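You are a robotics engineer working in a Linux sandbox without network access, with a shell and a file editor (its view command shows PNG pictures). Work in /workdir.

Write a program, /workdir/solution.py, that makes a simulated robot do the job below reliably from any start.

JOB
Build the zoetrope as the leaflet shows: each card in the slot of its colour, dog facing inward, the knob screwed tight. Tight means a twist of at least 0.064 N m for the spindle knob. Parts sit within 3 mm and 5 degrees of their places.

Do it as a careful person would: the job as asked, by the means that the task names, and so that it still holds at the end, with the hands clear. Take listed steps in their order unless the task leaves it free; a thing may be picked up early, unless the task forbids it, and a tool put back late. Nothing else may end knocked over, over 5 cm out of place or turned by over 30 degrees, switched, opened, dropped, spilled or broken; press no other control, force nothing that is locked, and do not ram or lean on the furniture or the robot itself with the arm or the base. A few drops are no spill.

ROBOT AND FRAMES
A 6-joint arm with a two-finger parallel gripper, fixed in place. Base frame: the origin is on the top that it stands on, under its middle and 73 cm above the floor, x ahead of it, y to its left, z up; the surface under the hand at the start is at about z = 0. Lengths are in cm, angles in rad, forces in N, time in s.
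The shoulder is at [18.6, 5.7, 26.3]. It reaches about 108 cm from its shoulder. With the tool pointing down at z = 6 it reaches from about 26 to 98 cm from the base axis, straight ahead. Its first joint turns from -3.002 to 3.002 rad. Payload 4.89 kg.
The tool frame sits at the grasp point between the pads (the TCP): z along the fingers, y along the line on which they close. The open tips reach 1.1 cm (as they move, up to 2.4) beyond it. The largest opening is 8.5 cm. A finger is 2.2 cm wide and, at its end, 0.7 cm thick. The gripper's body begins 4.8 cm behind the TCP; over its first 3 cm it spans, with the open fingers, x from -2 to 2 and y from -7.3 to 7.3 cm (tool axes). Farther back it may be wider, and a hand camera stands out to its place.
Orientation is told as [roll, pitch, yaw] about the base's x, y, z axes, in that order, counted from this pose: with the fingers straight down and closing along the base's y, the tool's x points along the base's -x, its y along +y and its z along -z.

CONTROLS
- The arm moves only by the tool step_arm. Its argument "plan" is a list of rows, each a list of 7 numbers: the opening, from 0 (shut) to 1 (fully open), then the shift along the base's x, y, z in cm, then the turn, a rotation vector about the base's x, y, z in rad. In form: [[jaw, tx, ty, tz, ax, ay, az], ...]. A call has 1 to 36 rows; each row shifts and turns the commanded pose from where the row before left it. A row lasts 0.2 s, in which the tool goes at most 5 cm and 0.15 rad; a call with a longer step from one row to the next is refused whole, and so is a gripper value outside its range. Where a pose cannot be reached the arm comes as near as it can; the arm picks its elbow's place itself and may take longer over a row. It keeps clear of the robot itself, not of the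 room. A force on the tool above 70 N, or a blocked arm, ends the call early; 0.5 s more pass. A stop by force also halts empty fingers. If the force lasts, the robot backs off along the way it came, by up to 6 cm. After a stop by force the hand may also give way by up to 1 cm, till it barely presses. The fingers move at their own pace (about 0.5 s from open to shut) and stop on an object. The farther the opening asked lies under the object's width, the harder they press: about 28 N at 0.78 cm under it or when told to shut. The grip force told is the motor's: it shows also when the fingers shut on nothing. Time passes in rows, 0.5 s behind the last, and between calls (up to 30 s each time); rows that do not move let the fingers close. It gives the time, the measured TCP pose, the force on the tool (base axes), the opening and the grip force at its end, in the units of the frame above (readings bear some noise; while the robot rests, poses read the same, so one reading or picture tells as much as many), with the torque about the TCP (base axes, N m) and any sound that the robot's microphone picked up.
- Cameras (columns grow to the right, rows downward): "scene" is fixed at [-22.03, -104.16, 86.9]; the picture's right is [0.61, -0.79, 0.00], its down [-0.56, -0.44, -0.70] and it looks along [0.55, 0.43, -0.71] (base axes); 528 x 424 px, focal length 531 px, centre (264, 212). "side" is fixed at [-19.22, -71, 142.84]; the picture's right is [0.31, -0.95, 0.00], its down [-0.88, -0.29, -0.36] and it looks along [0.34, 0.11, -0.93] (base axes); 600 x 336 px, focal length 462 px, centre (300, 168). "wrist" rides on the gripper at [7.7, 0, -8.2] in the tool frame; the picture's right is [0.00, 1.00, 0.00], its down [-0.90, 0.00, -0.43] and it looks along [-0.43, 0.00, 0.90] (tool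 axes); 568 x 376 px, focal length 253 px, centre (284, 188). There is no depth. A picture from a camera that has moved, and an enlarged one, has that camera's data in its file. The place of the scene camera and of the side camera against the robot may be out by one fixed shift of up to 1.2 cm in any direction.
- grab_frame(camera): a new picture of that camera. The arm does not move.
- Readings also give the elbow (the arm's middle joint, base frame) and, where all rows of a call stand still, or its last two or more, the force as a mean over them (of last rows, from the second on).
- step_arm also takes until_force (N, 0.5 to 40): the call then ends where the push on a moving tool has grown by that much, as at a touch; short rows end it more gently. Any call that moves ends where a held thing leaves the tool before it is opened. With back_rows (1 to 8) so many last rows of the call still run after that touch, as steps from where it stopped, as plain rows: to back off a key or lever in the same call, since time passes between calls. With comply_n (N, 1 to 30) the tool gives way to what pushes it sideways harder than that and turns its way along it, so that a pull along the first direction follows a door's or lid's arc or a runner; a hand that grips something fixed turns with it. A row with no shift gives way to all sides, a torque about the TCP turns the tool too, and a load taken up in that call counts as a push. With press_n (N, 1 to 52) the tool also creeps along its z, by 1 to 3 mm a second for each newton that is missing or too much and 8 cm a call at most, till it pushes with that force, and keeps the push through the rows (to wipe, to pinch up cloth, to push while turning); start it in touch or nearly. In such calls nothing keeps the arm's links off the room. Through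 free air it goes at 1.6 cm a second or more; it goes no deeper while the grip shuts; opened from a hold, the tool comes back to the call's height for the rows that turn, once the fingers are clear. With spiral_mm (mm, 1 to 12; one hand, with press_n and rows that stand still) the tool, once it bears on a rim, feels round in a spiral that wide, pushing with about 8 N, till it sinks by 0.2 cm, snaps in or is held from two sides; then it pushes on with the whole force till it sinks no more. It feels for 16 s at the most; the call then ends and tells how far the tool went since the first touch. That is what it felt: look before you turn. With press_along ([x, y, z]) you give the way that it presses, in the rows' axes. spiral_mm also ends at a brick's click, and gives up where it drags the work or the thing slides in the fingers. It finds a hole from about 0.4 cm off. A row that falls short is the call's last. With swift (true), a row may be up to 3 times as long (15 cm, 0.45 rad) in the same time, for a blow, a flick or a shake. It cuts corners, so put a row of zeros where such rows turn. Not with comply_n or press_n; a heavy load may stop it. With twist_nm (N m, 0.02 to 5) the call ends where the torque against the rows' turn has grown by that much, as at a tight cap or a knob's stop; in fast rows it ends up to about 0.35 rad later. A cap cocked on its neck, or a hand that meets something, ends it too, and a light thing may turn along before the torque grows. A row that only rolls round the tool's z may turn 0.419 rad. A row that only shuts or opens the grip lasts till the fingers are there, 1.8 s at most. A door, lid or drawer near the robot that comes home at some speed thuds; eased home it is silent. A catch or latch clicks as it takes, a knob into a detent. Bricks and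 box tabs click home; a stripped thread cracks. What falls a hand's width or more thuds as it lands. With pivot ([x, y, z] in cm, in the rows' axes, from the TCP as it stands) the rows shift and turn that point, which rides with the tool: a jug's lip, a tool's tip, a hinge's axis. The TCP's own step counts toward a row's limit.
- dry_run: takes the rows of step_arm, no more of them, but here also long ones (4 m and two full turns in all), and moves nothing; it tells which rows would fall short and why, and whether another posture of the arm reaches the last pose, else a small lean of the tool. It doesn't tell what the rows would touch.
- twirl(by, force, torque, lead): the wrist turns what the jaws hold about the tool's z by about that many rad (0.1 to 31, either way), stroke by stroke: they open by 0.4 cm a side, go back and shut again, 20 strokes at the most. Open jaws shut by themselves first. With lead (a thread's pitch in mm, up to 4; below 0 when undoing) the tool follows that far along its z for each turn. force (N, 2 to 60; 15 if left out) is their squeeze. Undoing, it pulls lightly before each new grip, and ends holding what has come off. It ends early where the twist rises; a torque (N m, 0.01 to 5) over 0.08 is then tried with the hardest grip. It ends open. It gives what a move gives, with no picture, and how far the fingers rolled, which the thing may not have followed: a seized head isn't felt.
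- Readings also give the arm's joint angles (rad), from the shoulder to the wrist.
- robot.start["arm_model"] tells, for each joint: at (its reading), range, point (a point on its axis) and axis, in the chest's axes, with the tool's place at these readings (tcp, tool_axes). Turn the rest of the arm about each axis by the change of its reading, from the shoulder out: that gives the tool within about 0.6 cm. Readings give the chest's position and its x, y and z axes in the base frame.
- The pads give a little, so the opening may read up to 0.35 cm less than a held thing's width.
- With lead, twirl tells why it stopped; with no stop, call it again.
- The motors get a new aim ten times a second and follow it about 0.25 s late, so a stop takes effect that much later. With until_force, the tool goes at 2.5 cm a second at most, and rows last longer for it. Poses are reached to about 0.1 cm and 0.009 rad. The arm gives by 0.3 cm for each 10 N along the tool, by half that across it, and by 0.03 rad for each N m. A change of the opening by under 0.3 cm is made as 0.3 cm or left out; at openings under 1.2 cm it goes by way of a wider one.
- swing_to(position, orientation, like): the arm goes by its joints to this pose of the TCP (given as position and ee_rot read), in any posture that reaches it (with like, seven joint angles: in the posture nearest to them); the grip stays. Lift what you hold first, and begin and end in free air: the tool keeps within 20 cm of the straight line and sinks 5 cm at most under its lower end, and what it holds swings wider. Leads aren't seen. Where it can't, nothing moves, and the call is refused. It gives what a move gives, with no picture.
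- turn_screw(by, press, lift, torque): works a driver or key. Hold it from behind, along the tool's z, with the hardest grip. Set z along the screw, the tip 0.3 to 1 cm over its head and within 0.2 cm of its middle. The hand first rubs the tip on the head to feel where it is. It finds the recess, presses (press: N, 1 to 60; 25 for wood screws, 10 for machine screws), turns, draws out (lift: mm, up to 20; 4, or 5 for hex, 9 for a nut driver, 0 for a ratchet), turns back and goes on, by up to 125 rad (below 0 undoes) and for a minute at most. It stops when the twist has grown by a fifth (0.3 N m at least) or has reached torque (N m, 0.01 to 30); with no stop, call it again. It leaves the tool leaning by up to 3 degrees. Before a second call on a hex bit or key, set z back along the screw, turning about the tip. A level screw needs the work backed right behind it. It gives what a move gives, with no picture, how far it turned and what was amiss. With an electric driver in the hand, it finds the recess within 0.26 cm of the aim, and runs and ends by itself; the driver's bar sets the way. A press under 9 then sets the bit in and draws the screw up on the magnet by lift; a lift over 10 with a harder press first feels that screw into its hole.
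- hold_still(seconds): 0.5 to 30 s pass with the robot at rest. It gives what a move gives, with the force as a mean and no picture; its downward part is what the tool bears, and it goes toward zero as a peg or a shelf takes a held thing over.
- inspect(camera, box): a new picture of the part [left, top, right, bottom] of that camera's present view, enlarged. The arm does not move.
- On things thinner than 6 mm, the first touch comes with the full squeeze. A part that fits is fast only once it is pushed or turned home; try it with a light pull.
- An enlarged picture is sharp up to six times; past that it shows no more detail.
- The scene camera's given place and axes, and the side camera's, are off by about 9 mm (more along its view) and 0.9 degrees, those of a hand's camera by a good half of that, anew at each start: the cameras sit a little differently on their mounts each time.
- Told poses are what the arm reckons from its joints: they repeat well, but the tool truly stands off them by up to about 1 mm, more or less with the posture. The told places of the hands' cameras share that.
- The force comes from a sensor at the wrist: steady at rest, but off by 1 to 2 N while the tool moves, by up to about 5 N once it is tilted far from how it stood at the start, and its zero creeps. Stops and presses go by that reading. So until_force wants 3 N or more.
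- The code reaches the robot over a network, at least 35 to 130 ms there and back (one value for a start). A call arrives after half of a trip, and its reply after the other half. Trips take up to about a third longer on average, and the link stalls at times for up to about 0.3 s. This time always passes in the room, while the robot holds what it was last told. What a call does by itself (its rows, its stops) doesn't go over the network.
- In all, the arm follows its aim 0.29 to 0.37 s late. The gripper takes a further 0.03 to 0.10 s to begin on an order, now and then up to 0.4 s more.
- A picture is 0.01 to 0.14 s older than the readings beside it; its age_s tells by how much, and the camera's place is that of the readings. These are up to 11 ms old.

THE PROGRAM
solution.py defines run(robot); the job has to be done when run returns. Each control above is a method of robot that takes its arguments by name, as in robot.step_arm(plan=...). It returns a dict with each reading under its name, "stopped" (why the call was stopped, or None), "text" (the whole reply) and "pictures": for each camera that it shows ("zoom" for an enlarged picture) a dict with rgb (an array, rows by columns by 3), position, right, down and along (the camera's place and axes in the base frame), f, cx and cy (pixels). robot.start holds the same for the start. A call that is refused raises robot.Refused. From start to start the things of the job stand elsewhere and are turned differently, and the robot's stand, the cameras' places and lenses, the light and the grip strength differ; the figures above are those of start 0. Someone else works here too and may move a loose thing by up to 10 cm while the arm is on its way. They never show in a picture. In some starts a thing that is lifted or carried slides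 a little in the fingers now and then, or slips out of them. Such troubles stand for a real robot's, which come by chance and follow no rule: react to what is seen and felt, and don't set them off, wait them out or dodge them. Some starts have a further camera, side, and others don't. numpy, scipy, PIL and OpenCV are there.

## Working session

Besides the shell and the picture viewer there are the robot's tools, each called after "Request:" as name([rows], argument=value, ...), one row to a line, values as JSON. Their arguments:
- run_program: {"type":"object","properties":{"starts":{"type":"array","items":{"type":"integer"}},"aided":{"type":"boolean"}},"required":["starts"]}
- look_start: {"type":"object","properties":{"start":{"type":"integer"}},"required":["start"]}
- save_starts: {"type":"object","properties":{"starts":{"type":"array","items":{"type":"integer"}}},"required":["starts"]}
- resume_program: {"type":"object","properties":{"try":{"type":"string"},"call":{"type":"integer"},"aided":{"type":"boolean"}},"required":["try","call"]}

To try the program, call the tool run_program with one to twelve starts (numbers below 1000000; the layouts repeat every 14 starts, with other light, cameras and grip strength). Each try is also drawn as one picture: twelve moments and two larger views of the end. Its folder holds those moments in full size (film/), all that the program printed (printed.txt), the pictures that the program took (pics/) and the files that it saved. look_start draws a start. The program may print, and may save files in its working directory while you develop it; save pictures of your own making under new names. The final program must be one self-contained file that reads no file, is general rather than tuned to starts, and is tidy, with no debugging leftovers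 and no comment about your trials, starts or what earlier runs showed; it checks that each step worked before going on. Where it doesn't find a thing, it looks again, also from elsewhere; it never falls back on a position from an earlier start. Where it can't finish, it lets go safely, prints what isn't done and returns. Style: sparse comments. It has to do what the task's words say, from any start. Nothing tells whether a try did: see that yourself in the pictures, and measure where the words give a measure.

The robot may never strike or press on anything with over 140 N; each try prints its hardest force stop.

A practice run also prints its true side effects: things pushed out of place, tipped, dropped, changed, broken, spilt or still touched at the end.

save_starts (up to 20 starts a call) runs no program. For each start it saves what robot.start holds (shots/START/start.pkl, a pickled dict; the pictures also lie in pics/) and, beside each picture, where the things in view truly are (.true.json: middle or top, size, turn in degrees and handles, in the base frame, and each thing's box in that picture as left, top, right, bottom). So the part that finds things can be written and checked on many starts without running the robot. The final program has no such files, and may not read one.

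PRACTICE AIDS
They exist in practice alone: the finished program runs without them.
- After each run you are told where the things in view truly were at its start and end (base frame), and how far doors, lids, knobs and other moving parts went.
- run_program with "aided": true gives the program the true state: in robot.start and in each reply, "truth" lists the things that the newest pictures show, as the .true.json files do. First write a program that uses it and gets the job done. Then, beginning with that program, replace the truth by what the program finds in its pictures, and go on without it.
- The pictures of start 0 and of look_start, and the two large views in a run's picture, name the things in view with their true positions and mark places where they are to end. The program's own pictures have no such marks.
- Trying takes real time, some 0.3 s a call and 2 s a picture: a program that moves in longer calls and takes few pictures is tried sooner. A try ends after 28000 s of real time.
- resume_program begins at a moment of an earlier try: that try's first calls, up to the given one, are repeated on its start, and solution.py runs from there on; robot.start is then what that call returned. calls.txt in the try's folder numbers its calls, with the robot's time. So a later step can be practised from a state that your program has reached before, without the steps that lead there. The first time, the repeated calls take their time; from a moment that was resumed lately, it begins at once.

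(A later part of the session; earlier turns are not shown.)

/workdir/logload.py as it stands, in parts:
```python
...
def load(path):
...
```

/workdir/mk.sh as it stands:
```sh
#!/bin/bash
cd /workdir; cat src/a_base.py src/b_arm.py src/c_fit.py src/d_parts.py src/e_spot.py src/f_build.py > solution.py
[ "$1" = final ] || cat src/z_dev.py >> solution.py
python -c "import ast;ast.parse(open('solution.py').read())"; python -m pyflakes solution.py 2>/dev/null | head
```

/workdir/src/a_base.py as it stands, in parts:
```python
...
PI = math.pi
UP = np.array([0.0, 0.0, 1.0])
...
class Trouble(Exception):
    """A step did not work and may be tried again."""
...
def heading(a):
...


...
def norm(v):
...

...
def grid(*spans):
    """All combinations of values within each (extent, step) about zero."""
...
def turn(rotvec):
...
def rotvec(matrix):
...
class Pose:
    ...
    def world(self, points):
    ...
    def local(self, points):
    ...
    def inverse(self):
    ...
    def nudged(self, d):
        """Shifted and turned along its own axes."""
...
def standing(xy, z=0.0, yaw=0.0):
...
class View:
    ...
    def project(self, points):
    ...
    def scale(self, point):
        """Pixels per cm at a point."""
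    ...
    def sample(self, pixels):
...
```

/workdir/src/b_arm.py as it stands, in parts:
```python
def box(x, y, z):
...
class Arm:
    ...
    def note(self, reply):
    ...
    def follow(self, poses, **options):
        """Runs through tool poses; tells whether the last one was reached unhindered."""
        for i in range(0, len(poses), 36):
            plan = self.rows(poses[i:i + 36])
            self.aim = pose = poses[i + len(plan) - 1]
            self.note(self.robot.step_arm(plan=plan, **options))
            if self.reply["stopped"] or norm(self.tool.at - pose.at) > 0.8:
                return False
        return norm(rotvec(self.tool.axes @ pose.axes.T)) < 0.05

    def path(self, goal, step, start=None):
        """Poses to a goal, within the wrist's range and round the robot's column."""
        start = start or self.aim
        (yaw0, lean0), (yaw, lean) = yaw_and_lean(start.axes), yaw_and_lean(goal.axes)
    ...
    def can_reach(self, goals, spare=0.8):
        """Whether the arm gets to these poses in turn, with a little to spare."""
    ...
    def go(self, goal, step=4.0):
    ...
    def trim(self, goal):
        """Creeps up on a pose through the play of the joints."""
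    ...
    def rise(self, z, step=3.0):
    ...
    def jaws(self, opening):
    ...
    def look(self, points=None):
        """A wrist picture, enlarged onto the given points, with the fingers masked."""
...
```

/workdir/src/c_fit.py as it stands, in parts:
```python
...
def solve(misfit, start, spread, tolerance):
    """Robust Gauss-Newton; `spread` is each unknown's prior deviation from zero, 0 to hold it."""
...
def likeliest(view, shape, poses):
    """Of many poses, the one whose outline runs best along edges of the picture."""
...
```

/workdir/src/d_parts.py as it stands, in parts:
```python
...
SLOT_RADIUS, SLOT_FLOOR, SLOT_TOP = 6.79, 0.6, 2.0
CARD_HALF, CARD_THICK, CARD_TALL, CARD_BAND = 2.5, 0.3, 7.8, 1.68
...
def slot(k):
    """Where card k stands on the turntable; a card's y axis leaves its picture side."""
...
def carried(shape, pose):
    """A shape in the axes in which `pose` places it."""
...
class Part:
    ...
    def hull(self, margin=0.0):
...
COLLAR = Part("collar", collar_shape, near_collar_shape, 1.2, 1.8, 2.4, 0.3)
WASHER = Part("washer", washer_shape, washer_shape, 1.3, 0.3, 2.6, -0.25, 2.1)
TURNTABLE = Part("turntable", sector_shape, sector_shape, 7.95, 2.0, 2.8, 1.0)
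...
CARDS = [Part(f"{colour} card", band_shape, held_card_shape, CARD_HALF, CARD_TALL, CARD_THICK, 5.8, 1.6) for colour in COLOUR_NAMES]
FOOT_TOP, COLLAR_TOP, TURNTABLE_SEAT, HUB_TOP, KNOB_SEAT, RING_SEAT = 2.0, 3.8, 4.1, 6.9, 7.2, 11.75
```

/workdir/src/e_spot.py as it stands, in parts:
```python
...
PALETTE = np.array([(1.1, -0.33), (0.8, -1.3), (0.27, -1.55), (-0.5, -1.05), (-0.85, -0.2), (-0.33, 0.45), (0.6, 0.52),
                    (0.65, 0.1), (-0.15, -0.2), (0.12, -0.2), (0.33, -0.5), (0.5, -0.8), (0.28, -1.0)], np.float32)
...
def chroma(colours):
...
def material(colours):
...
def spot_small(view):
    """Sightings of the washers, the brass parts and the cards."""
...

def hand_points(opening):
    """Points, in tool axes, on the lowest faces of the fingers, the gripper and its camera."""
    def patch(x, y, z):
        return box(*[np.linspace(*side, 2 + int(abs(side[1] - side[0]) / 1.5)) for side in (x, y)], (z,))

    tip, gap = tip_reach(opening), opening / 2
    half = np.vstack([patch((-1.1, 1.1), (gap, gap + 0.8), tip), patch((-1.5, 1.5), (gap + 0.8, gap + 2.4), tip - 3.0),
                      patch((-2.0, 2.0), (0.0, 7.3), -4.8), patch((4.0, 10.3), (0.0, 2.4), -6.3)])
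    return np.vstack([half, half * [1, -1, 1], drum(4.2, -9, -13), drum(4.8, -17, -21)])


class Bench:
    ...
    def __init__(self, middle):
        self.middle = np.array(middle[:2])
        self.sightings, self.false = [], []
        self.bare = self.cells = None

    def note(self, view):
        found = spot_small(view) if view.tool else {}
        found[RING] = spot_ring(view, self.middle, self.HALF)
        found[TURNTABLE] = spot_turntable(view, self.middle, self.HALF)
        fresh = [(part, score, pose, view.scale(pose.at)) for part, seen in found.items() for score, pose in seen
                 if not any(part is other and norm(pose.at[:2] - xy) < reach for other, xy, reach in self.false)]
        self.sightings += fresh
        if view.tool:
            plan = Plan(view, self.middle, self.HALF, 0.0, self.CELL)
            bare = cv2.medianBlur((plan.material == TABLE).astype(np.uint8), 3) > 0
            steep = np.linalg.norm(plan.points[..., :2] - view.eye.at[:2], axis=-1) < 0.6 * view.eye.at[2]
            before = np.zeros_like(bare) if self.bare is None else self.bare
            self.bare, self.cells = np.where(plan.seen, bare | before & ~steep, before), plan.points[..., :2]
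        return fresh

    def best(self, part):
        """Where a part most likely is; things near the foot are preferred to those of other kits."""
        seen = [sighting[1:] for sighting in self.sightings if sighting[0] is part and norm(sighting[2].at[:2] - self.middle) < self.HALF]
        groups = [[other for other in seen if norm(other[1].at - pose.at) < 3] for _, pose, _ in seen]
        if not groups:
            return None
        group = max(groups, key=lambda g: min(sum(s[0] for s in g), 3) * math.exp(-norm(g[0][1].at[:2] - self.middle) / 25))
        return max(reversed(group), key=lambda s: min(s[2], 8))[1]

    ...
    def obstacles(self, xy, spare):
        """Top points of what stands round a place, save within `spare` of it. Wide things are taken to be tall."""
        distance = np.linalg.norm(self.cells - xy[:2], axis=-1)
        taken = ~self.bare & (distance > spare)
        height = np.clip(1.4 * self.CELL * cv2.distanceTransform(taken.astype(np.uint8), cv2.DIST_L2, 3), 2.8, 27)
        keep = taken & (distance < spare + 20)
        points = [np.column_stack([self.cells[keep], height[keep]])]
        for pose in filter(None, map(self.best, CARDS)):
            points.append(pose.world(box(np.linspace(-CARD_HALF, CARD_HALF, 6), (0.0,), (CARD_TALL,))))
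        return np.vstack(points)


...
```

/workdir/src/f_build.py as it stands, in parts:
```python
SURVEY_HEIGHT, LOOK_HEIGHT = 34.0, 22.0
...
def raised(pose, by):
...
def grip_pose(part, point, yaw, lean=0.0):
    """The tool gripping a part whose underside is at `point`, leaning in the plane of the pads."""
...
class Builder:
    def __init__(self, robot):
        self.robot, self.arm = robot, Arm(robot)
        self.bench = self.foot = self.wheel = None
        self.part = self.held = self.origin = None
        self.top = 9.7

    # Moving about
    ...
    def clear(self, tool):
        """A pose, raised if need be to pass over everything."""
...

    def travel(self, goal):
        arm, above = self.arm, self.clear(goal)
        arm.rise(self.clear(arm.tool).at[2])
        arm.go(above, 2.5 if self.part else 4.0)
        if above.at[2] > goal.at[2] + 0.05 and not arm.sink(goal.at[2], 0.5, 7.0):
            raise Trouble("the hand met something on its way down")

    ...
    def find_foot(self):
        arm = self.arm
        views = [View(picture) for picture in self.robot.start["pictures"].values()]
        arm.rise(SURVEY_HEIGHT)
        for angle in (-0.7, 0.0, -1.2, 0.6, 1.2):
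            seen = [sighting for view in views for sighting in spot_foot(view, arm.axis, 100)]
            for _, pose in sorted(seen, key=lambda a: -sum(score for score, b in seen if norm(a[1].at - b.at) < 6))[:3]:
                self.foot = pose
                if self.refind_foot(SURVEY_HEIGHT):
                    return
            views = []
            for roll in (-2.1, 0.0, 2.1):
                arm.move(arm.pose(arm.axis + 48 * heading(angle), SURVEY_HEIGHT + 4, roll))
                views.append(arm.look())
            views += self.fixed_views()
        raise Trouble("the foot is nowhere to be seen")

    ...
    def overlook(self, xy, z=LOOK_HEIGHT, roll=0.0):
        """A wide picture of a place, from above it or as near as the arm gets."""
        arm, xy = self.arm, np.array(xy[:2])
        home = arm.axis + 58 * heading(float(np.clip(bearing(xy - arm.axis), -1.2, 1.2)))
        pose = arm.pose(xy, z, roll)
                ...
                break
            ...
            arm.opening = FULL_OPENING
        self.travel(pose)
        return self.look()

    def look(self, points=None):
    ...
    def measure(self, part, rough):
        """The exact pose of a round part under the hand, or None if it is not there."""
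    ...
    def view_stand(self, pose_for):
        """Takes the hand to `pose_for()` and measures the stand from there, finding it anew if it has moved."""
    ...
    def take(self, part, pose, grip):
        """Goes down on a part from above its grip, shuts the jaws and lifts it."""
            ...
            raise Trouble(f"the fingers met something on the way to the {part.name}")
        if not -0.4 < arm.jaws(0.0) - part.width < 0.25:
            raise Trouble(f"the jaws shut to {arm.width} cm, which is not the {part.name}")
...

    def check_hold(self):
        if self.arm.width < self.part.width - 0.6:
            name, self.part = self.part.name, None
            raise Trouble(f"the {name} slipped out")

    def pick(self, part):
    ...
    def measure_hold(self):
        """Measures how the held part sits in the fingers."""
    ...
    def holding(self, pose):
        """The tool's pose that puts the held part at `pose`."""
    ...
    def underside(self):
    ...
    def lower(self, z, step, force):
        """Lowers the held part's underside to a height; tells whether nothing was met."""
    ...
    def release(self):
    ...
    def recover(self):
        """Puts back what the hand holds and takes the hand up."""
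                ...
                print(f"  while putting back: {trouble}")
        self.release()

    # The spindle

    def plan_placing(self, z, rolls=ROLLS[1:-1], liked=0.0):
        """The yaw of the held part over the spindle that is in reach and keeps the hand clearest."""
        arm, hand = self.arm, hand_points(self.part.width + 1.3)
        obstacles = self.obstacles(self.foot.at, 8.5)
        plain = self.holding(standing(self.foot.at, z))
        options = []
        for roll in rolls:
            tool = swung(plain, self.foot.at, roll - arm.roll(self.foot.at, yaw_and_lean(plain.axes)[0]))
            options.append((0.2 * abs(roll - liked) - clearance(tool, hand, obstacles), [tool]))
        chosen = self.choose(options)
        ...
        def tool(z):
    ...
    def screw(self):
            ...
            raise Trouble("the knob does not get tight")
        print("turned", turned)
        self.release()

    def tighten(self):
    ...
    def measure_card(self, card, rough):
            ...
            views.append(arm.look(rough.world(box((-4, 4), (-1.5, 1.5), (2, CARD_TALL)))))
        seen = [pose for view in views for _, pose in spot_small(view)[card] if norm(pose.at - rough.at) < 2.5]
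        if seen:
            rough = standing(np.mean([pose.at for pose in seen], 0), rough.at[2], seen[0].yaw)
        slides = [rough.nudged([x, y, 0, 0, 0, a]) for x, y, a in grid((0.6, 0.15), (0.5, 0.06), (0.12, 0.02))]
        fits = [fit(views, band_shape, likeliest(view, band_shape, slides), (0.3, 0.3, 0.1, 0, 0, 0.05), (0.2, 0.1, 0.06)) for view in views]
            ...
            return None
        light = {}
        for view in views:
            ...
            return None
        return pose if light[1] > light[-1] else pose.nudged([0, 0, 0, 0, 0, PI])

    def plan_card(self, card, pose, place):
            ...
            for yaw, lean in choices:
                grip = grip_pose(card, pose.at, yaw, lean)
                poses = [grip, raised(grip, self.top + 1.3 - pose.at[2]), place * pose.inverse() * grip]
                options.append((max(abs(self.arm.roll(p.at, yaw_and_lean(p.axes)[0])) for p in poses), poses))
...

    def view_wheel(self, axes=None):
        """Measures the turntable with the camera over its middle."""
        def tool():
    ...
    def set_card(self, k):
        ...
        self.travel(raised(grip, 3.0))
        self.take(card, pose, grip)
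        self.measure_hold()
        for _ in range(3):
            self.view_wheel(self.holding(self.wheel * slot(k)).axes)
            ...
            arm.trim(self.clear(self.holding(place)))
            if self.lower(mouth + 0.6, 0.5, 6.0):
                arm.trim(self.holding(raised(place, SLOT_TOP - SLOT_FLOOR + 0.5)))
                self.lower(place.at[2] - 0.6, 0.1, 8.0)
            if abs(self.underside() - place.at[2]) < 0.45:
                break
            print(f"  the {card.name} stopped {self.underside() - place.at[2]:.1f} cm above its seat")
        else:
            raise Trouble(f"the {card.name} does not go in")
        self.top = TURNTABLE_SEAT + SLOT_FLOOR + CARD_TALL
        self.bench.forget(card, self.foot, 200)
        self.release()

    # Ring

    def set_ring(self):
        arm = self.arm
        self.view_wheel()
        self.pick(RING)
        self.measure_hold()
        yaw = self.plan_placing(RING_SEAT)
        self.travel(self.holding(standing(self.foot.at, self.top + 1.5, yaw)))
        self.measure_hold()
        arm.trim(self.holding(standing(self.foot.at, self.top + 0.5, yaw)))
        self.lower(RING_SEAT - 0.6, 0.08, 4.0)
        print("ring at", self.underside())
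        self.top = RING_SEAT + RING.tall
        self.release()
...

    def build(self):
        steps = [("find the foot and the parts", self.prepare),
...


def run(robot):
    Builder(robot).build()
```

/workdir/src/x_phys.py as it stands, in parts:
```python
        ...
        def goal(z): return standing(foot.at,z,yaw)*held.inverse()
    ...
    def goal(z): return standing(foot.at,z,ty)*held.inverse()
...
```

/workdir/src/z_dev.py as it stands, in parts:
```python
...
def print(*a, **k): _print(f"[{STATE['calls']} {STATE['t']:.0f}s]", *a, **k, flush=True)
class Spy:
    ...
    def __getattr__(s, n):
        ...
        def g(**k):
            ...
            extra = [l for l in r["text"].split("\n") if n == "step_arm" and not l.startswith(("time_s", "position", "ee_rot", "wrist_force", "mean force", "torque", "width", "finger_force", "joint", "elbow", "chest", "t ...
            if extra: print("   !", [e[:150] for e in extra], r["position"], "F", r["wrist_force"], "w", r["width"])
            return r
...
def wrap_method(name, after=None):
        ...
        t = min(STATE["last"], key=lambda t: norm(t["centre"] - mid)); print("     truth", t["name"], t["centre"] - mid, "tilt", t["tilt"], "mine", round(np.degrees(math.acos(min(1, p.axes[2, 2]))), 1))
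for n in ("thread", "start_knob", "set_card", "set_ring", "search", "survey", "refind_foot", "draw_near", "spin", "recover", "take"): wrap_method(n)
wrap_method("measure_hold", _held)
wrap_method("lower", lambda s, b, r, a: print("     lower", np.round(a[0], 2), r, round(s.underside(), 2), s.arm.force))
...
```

View /tmp/a.png

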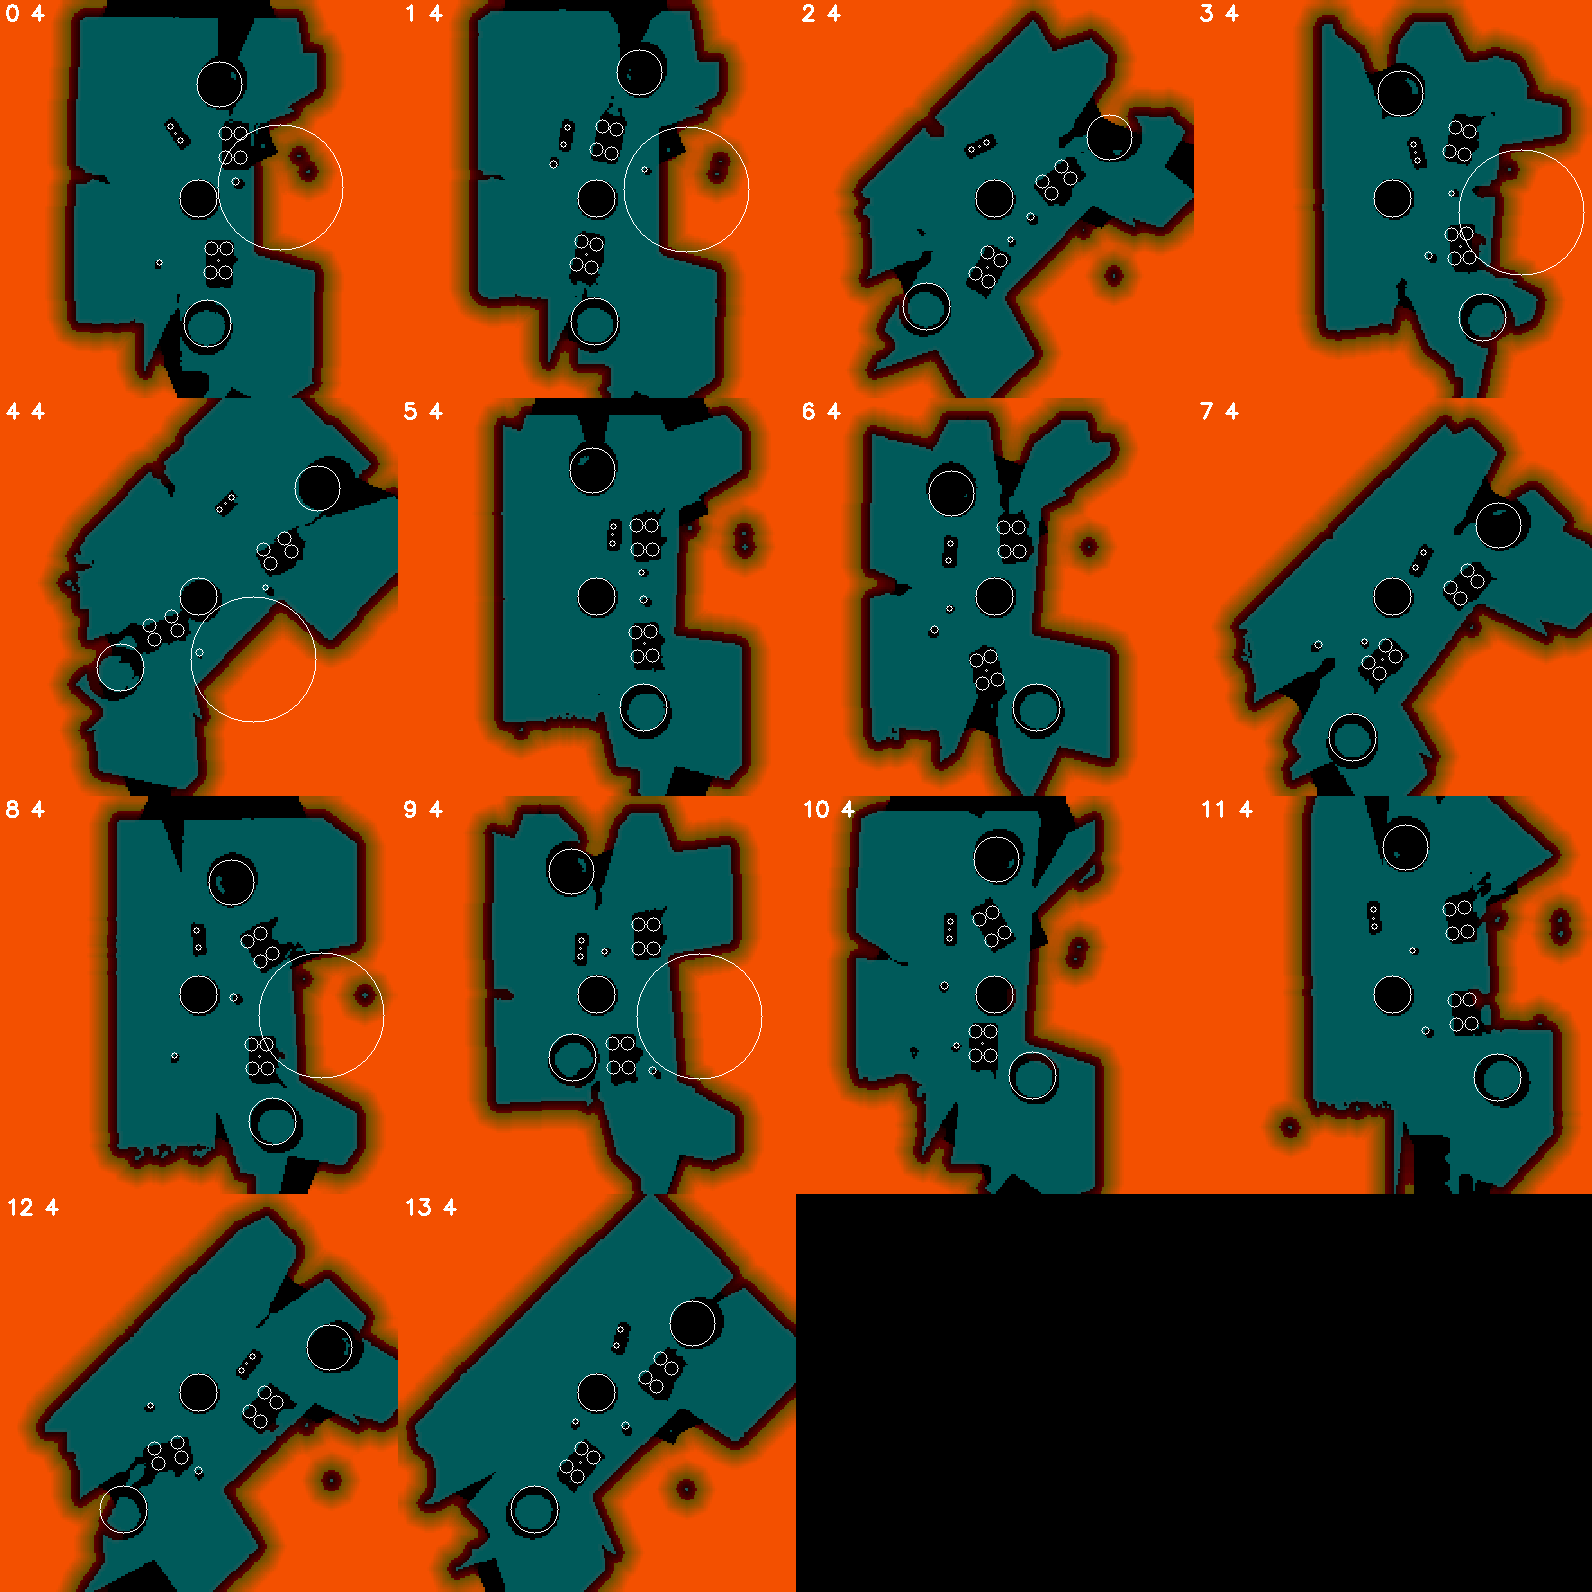

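```bash
cd /workdir; python - <<'EOF'
import re
def sub(f,a,b,n=1):
    s=open(f).read(); assert s.count(a)>=1,(f,a); open(f,'w').write(s.replace(a,b) if n==0 else s.replace(a,b,n))
B='src/b_arm.py';E='src/e_spot.py';F='src/f_build.py';C='src/c_fit.py';D='src/d_parts.py'
sub(B,'''            self.note(self.robot.step_arm(plan=plan, **options))
''','''            try:
                self.note(self.robot.step_arm(plan=plan, **options))
            except self.robot.Refused as refusal:
                self.aim = self.tool
                raise Trouble(f"a move was refused ({refusal})")
            if "left the tool" in (self.reply["stopped"] or ""):
                raise Trouble("it slipped out of the fingers")
''')
sub(E,'''        self.bare = self.cells = None
''','''        self.bare = self.cells = self.walls = None
''')
sub(E,'''plan.points[..., :2]
        return fresh
''','''plan.points[..., :2]
            depth = self.inland(cv2.medianBlur(self.bare.astype(np.uint8), 9) == 0)
            self.walls = cv2.dilate(np.where(self.inland(depth < 12) < 17, np.minimum(2.5 * depth, 27), 0), np.ones((3, 3)))
        return fresh

    def inland(self, mask):
        return self.CELL * cv2.distanceTransform(mask.astype(np.uint8), cv2.DIST_L2, 3)

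    def headroom(self, points):
        """How far points have to rise to pass over the leaflet and other large things."""
        cells = np.clip((points[:, :2] - self.cells[0, 0]) / self.CELL, 0, len(self.cells) - 1).round().astype(int)
        return max(0.0, float((self.walls[cells[:, 1], cells[:, 0]] + 1 - points[:, 2]).max()))
''')
sub(E,'''1.4 * self.CELL * cv2.distanceTransform(taken.astype(np.uint8), cv2.DIST_L2, 3)''','''1.4 * self.inland(taken)''')
sub(F,'''    def travel(self, goal):
        arm, above = self.arm, self.clear(goal)
        arm.rise(self.clear(arm.tool).at[2])
        arm.go(above, 2.5 if self.part else 4.0)
''','''    def headroom(self, tools):
        if self.bench is None or self.bench.walls is None:
            return 0.0
        points = hand_points(max(self.arm.opening, self.arm.width))
        if self.part:
            points = np.vstack([points, self.held.world(self.part.hull())])
        return self.bench.headroom(np.vstack([tool.world(points) for tool in tools]))

    def travel(self, goal):
        arm, above = self.arm, self.clear(goal)
        arm.rise(self.clear(arm.tool).at[2])
        lift = self.headroom(arm.path(above, 2.0)) if norm(goal.at[:2] - arm.tool.at[:2]) > 8 else 0.0
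        if lift and arm.can_reach([raised(arm.tool, lift), raised(above, lift)]):
            print("   lift", lift)
            arm.rise(arm.tool.at[2] + lift)
            above = raised(above, lift)
        arm.go(above, 2.5 if self.part else 4.0)
''')
sub(F,'''        self.travel(pose)
        return self.look()
''','''        lifted = raised(pose, self.headroom([pose]))
        self.travel(lifted if lifted.at[2] > z and arm.can_reach([lifted]) else pose)
        return self.look()
''')
sub(F,'''    def check_hold(self):
        if self.arm.width < self.part.width - 0.6:
            name, self.part = self.part.name, None
            raise Trouble(f"the {name} slipped out")
''','''    def holds(self):
        return self.part is not None and self.arm.width > max(self.part.width - 0.6, 0.15)

    def check_hold(self):
        if not self.holds():
            raise Trouble("it slipped out of the fingers")
''')
sub(F,'''        if not -0.4 < arm.jaws(0.0) - part.width < 0.25:''','''        if not max(part.width - 0.4, 0.15) < arm.jaws(0.0) < part.width + 0.25:''')
sub(F,'''        arm = self.arm
        if self.part:
            try:
                self.travel(self.holding(raised(self.origin, 2.0)))
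                arm.trim(self.holding(raised(self.origin, 2.0)))
                self.lower(self.origin.at[2] - 0.5, 0.1, 5.0)
                self.bench.sightings.append((self.part, 1.0, self.origin, 8.0))
            except Trouble as trouble:
                print(f"  while putting back: {trouble}")
        self.release()
''','''        arm, part = self.arm, self.part
        try:
            arm.jaws(arm.opening)
            if self.holds():
                self.travel(self.holding(raised(self.origin, 2.0)))
                arm.trim(self.holding(raised(self.origin, 2.0)))
                self.lower(self.origin.at[2] - 0.3, 0.1, 5.0)
        except Trouble as trouble:
            print(f"  while putting back: {trouble}")
        if part:
            self.bench.sightings.append((part, 1.0, standing(arm.tool.world(self.held.at), part.rest, self.origin.yaw), 8.0))
        self.release()
''')
sub(F,'''        self.release()

    def start_knob(self):''','''        self.release()

    def threaded(self, part, seat):
        """Whether a part is seen to be on the spindle."""
        for roll in (0.0, 2.0):
            self.view_stand(lambda: self.arm.pose(self.foot.at, 17.0, roll))
            pose = self.measure(part, raised(self.foot, seat) if part is not TURNTABLE else self.wheel or raised(self.foot, seat))
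            if pose and norm(pose.at[:2] - self.foot.at[:2]) < 0.25:
                self.wheel = pose if part is TURNTABLE else self.wheel
                return True
        return False

    def start_knob(self):''')
s=open(F).read()
a=s.index('        slides = [rough.nudged([x, y, 0, 0, 0, a]) for x, y, a in grid((0.6, 0.15)'); b=s.index('        light = {}')
s=s[:a]+'''        pose = fit_card(card, views, rough)
        if not pose:
            return None
'''+s[b:]
s=s.replace('''        seen = [pose for view in views for _, pose in spot_small(view)[card] if norm(pose.at - rough.at) < 2.5]
        if seen:
            rough = standing(np.mean([pose.at for pose in seen], 0), rough.at[2], seen[0].yaw)
''','')
a=s.index('            if self.lower(mouth + 0.6, 0.5, 6.0):'); b=s.index('    # Ring')
s=s[:a]+'''            if self.lower(mouth + 0.6, 0.5, 6.0):
                arm.trim(self.holding(raised(place, SLOT_TOP - SLOT_FLOOR + 0.5)))
                if self.lower(mouth - 0.7, 0.1, 6.0):
                    self.lower(place.at[2] - 0.25, 0.1, 8.0)
            if self.underside() - place.at[2] < 0.4:
                break
            print(f"  the {card.name} stopped {self.underside() - place.at[2]:.1f} cm above its seat")
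        else:
            raise Trouble(f"the {card.name} does not go in")
        self.release()

    def card_stands(self, k):
        """Whether a card is seen to be in its slot."""
        for side in (0.0, PI):
            yaw = (self.wheel * slot(k)).yaw + side
            yaw += PI if not side and abs(self.arm.roll(self.foot.at, yaw)) > PI / 2 else 0
            self.view_wheel(self.arm.pose(self.foot.at, 0, self.arm.roll(self.foot.at, yaw)).axes)
            place = self.wheel * slot(k)
            view = self.look(place.world(CARDS[k].hull(1.0)))
            pose, quality = fit([view], band_shape, place, (0.1, 0.2, 0.1, 0.003, 0.003, 0.02), (0.3, 0.15, 0.08))
            print("   card check", k, np.round(place.local(pose.at), 2), round(quality, 2), band_colour([view], pose))
            if quality > 0.5 and norm(pose.at - place.at) < 0.45 and band_colour([view], pose) == k:
                return True
        return False

'''+s[b:]
s=s.replace('''        self.take(card, pose, grip)
        self.measure_hold()
''','''        self.top = TURNTABLE_SEAT + SLOT_FLOOR + CARD_TALL if k else self.top
        self.take(card, pose, grip)
        self.measure_hold()
''')
s=s.replace('''        self.top = TURNTABLE_SEAT + SLOT_FLOOR + CARD_TALL if k else self.top
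''','''        self.top = TURNTABLE_SEAT + SLOT_FLOOR + CARD_TALL
''')
a=s.index('    def build(self):'); b=s.index('def run(robot)')
s=s[:a]+'''    def attempt(self, name, step, check, *arguments):
        """Tries a step until it is seen to be done; tells whether it is."""
        for _ in range(4):
            try:
                try:
                    step(*arguments)
                except Trouble as trouble:
                    print(f"Trouble with {name}: {trouble}")
                    self.recover()
                if check(*arguments):
                    return True
            except Trouble as trouble:
                print(f"Trouble with {name}: {trouble}")
        return False

    def build(self):
        steps = [("the foot", self.prepare, lambda: self.bench is not None),
                 ("the collar", self.thread, self.threaded, COLLAR, FOOT_TOP),
                 ("the first washer", self.thread, self.threaded, WASHER, COLLAR_TOP),
                 ("the turntable", self.thread, self.threaded, TURNTABLE, TURNTABLE_SEAT),
                 ("the second washer", self.thread, self.threaded, WASHER, HUB_TOP),
                 ("the knob", self.start_knob, lambda: self.tight),
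                 *[(f"the {card.name}", self.set_card, self.card_stands, k) for k, card in enumerate(CARDS)],
                 ("the ring", self.set_ring, lambda: self.top > 12.6)]
        for done, step in enumerate(steps):
            if not self.attempt(*step):
                print("Not done:", ", ".join(name for name, *_ in steps[done:]))
                break
        else:
            print("The zoetrope is built.")
        self.arm.rise(LOOK_HEIGHT + 4)


'''+s[b:]
s=s.replace('''        self.top = 9.7
''','''        self.top, self.tight = 9.7, False
''')
s=s.replace('''        print("turned", turned)
''','''        print("turned", turned)
        self.tight = True
''')
open(F,'w').write(s)
sub(E,'''def hand_points(opening):''','''def band_colour(views, pose):
    """Which card's colour the top edge of a card at `pose` has."""
    top = pose.world(box(np.linspace(-2, 2, 9), (0.0,), (CARD_TALL,)))
    colours = np.concatenate([view.sample(view.project(top)) for view in views])
    return int(np.argmin(np.linalg.norm(PALETTE[:8] - np.median(chroma(colours), 0), axis=1)))


def fit_card(card, views, rough):
    """The pose of a card near `rough` that may stand askew, or None."""
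    k, band = CARDS.index(card), Pose(UP * (CARD_TALL - 1))
    corners = box((-CARD_HALF, CARD_HALF), (-CARD_THICK / 2, CARD_THICK / 2), (1 - CARD_BAND, 1))
    ways, patches, rough = np.array([heading(a * PI / 12) for a in range(24)]).T, [], rough * band
    for view in views:
        mask = cv2.morphologyEx((material(view.smooth) == k).astype(np.uint8), cv2.MORPH_OPEN, np.ones((3, 3)))
        outlines = cv2.findContours(mask, cv2.RETR_EXTERNAL, cv2.CHAIN_APPROX_NONE)[0]
        near = [c for c in outlines if cv2.pointPolygonTest(c, tuple(view.project(rough.at)), True) > -2 * view.scale(rough.at)]
        patches += [(view, (max(near, key=cv2.contourArea)[:, 0] @ ways).max(0))] if near else []

    def misfit(d):
        return np.concatenate([((view.project(rough.nudged(d).world(corners)) @ ways).max(0) - extent) / view.scale(rough.at)
                               for view, extent in patches])

    x = np.zeros(6)
    for tolerance in (1.5, 0.4, 0.15) if patches else ():
        x = solve(misfit, x, (1, 1, 0.5, 0.03, 0.1, 0.2), tolerance)
    near = rough.nudged(x)
    upright, shape = standing(near.at, rough.at[2], near.yaw), carried(band_shape, band.inverse())
    slides = [upright.nudged([x, y, 0, 0, 0, a]) for x, y, a in grid((0.6, 0.15), (0.5, 0.06), (0.12, 0.02))]
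    fits = [fit(views, shape, likeliest(view, shape, slides), (0.3, 0.3, 0.05, 0.003, 0.003, 0.05), (0.2, 0.1, 0.06)) for view in views]
    pose, quality = max(fits, key=lambda result: result[1])
    askew, askew_quality = fit(views, shape, near, (0.3, 0.3, 0.3, 0.03, 0.05, 0.05), (0.2, 0.1, 0.06))
    if askew_quality > quality + 0.1:
        pose, quality = askew, askew_quality
    pose = pose * band.inverse()
    return pose if quality > 0.55 and band_colour(views, pose) == k else None


def hand_points(opening):''')
EOF
cat > t_card.py <<'EOF'
from logload import *
V=load('runs/017_start4/log.pkl')
vs=[v for v in V if v.tag.startswith('measure_card')]
_fit=fit
def fit(*a):
    r=_fit(*a); print('   q',round(r[1],2),end=''); return r
R={0:(40.68,-1.52,159),1:(71.33,-23.61,151),2:(71.46,-23.34,153),3:(71.42,-23.3,151),4:(34.96,5.88,158)}
for i in range(8):
    x,y,a=R.get(i,(36.4,5.55,156)); k=[0,1,1,1,2,2,2,2][i]
    p=fit_card(CARDS[k],vs[2*i:2*i+2],standing((x,y),1.6,math.radians(a)))
    t=[t for t in vs[2*i].k['truth'] if t['name']=='picture card']; t=min(t,key=lambda t:norm(np.array(t['centre'][:2])-(x,y)))
    print(vs[2*i].k['call'],p and (p.world([0,0,3.9]),np.degrees(rotvec(turn(-UP*p.yaw)@p.axes)),round(np.degrees(p.yaw),1)),t['centre'],t['tilt'],t['yaw']+180)
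EOF
python t_card.py
```

```text
293 (array([40.818, -1.534,  5.507]), array([ 0.   , -0.007,  0.   ]), np.float64(159.4)) [40.8, -1.5, 5.5] 0 159.0
333 (array([ 71.276, -23.836,   5.596]), array([ 0.009,  0.014, -0.   ]), np.float64(150.9)) [71.3, -23.8, 5.5] 0 151.0
375 (array([ 71.352, -23.685,   5.607]), array([ 2.727,  0.008, -0.   ]), np.float64(150.9)) [71.4, -23.6, 5.5] 3 151.0
387 (array([ 71.347, -23.683,   5.6  ]), array([ 2.544, -0.234,  0.005]), np.float64(150.8)) [71.4, -23.6, 5.5] 3 151.0
441 (array([35.063,  5.968,  5.521]), array([ 0.046,  0.004, -0.   ]), np.float64(159.5)) [35.0, 6.0, 5.5] 0 160.0
515 (array([35.631,  5.721,  6.006]), array([  0.388, -15.726,   0.054]), np.float64(159.6)) [35.6, 5.8, 6.0] 16 160.0
527 (array([35.634,  5.732,  5.998]), array([  0.323, -15.581,   0.044]), np.float64(159.6)) [35.6, 5.8, 6.0] 16 160.0
539 (array([35.632,  5.754,  6.025]), array([  0.276, -15.851,   0.038]), np.float64(159.6)) [35.6, 5.8, 6.0] 16 160.0
```

```bash
cd /workdir; python - <<'EOF'
def sub(f,a,b):
    s=open(f).read(); assert s.count(a)==1,(f,a,s.count(a)); open(f,'w').write(s.replace(a,b))
F='src/f_build.py'
sub(F,'''        return pose if light[1] > light[-1] else pose.nudged([0, 0, 0, 0, 0, PI])
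''','''        pose = pose if light[1] > light[-1] else pose.nudged([0, 0, 0, 0, 0, PI])
        return Pose(pose.at, turn(UP * pose.yaw) @ turn([0.0, -math.asin(pose.axes[2, 0]), 0.0]))
''')
sub(F,'''                grip = grip_pose(card, pose.at, yaw, lean)
                poses = [grip, raised''','''                grip = grip_pose(card, pose.world(UP * card.tips) - UP * card.tips, yaw, lean)
                poses = [grip, raised''')
Z='src/z_dev.py'
sub(Z,'''"recover", "take"): wrap_method(n)''','''"recover", "take"): wrap_method(n)
wrap_method("threaded", lambda s, b, r, a: print("   threaded", a[0].name, r))''')
sub(Z,'''            if extra: print("   !", [e[:150] for e in extra]''','''            if extra: print("   !", [e[:70] for e in extra]''')
EOF
./mk.sh; cat > summ.sh <<'EOF'
#!/bin/bash
for d in /workdir/runs/$1*; do echo "== $(basename $d)"; grep -E "Trouble|Not done|is built|stopped [-0-9]|left the tool|Error|Traceback|ring at|lift |threaded.*False|> (spin|draw_near|search)|while putting|cpu|twists|NOTE" $d/printed.txt | cut -c1-${2:-170}; done
EOF
chmod +x summ.sh
```

```text
(no output)
```

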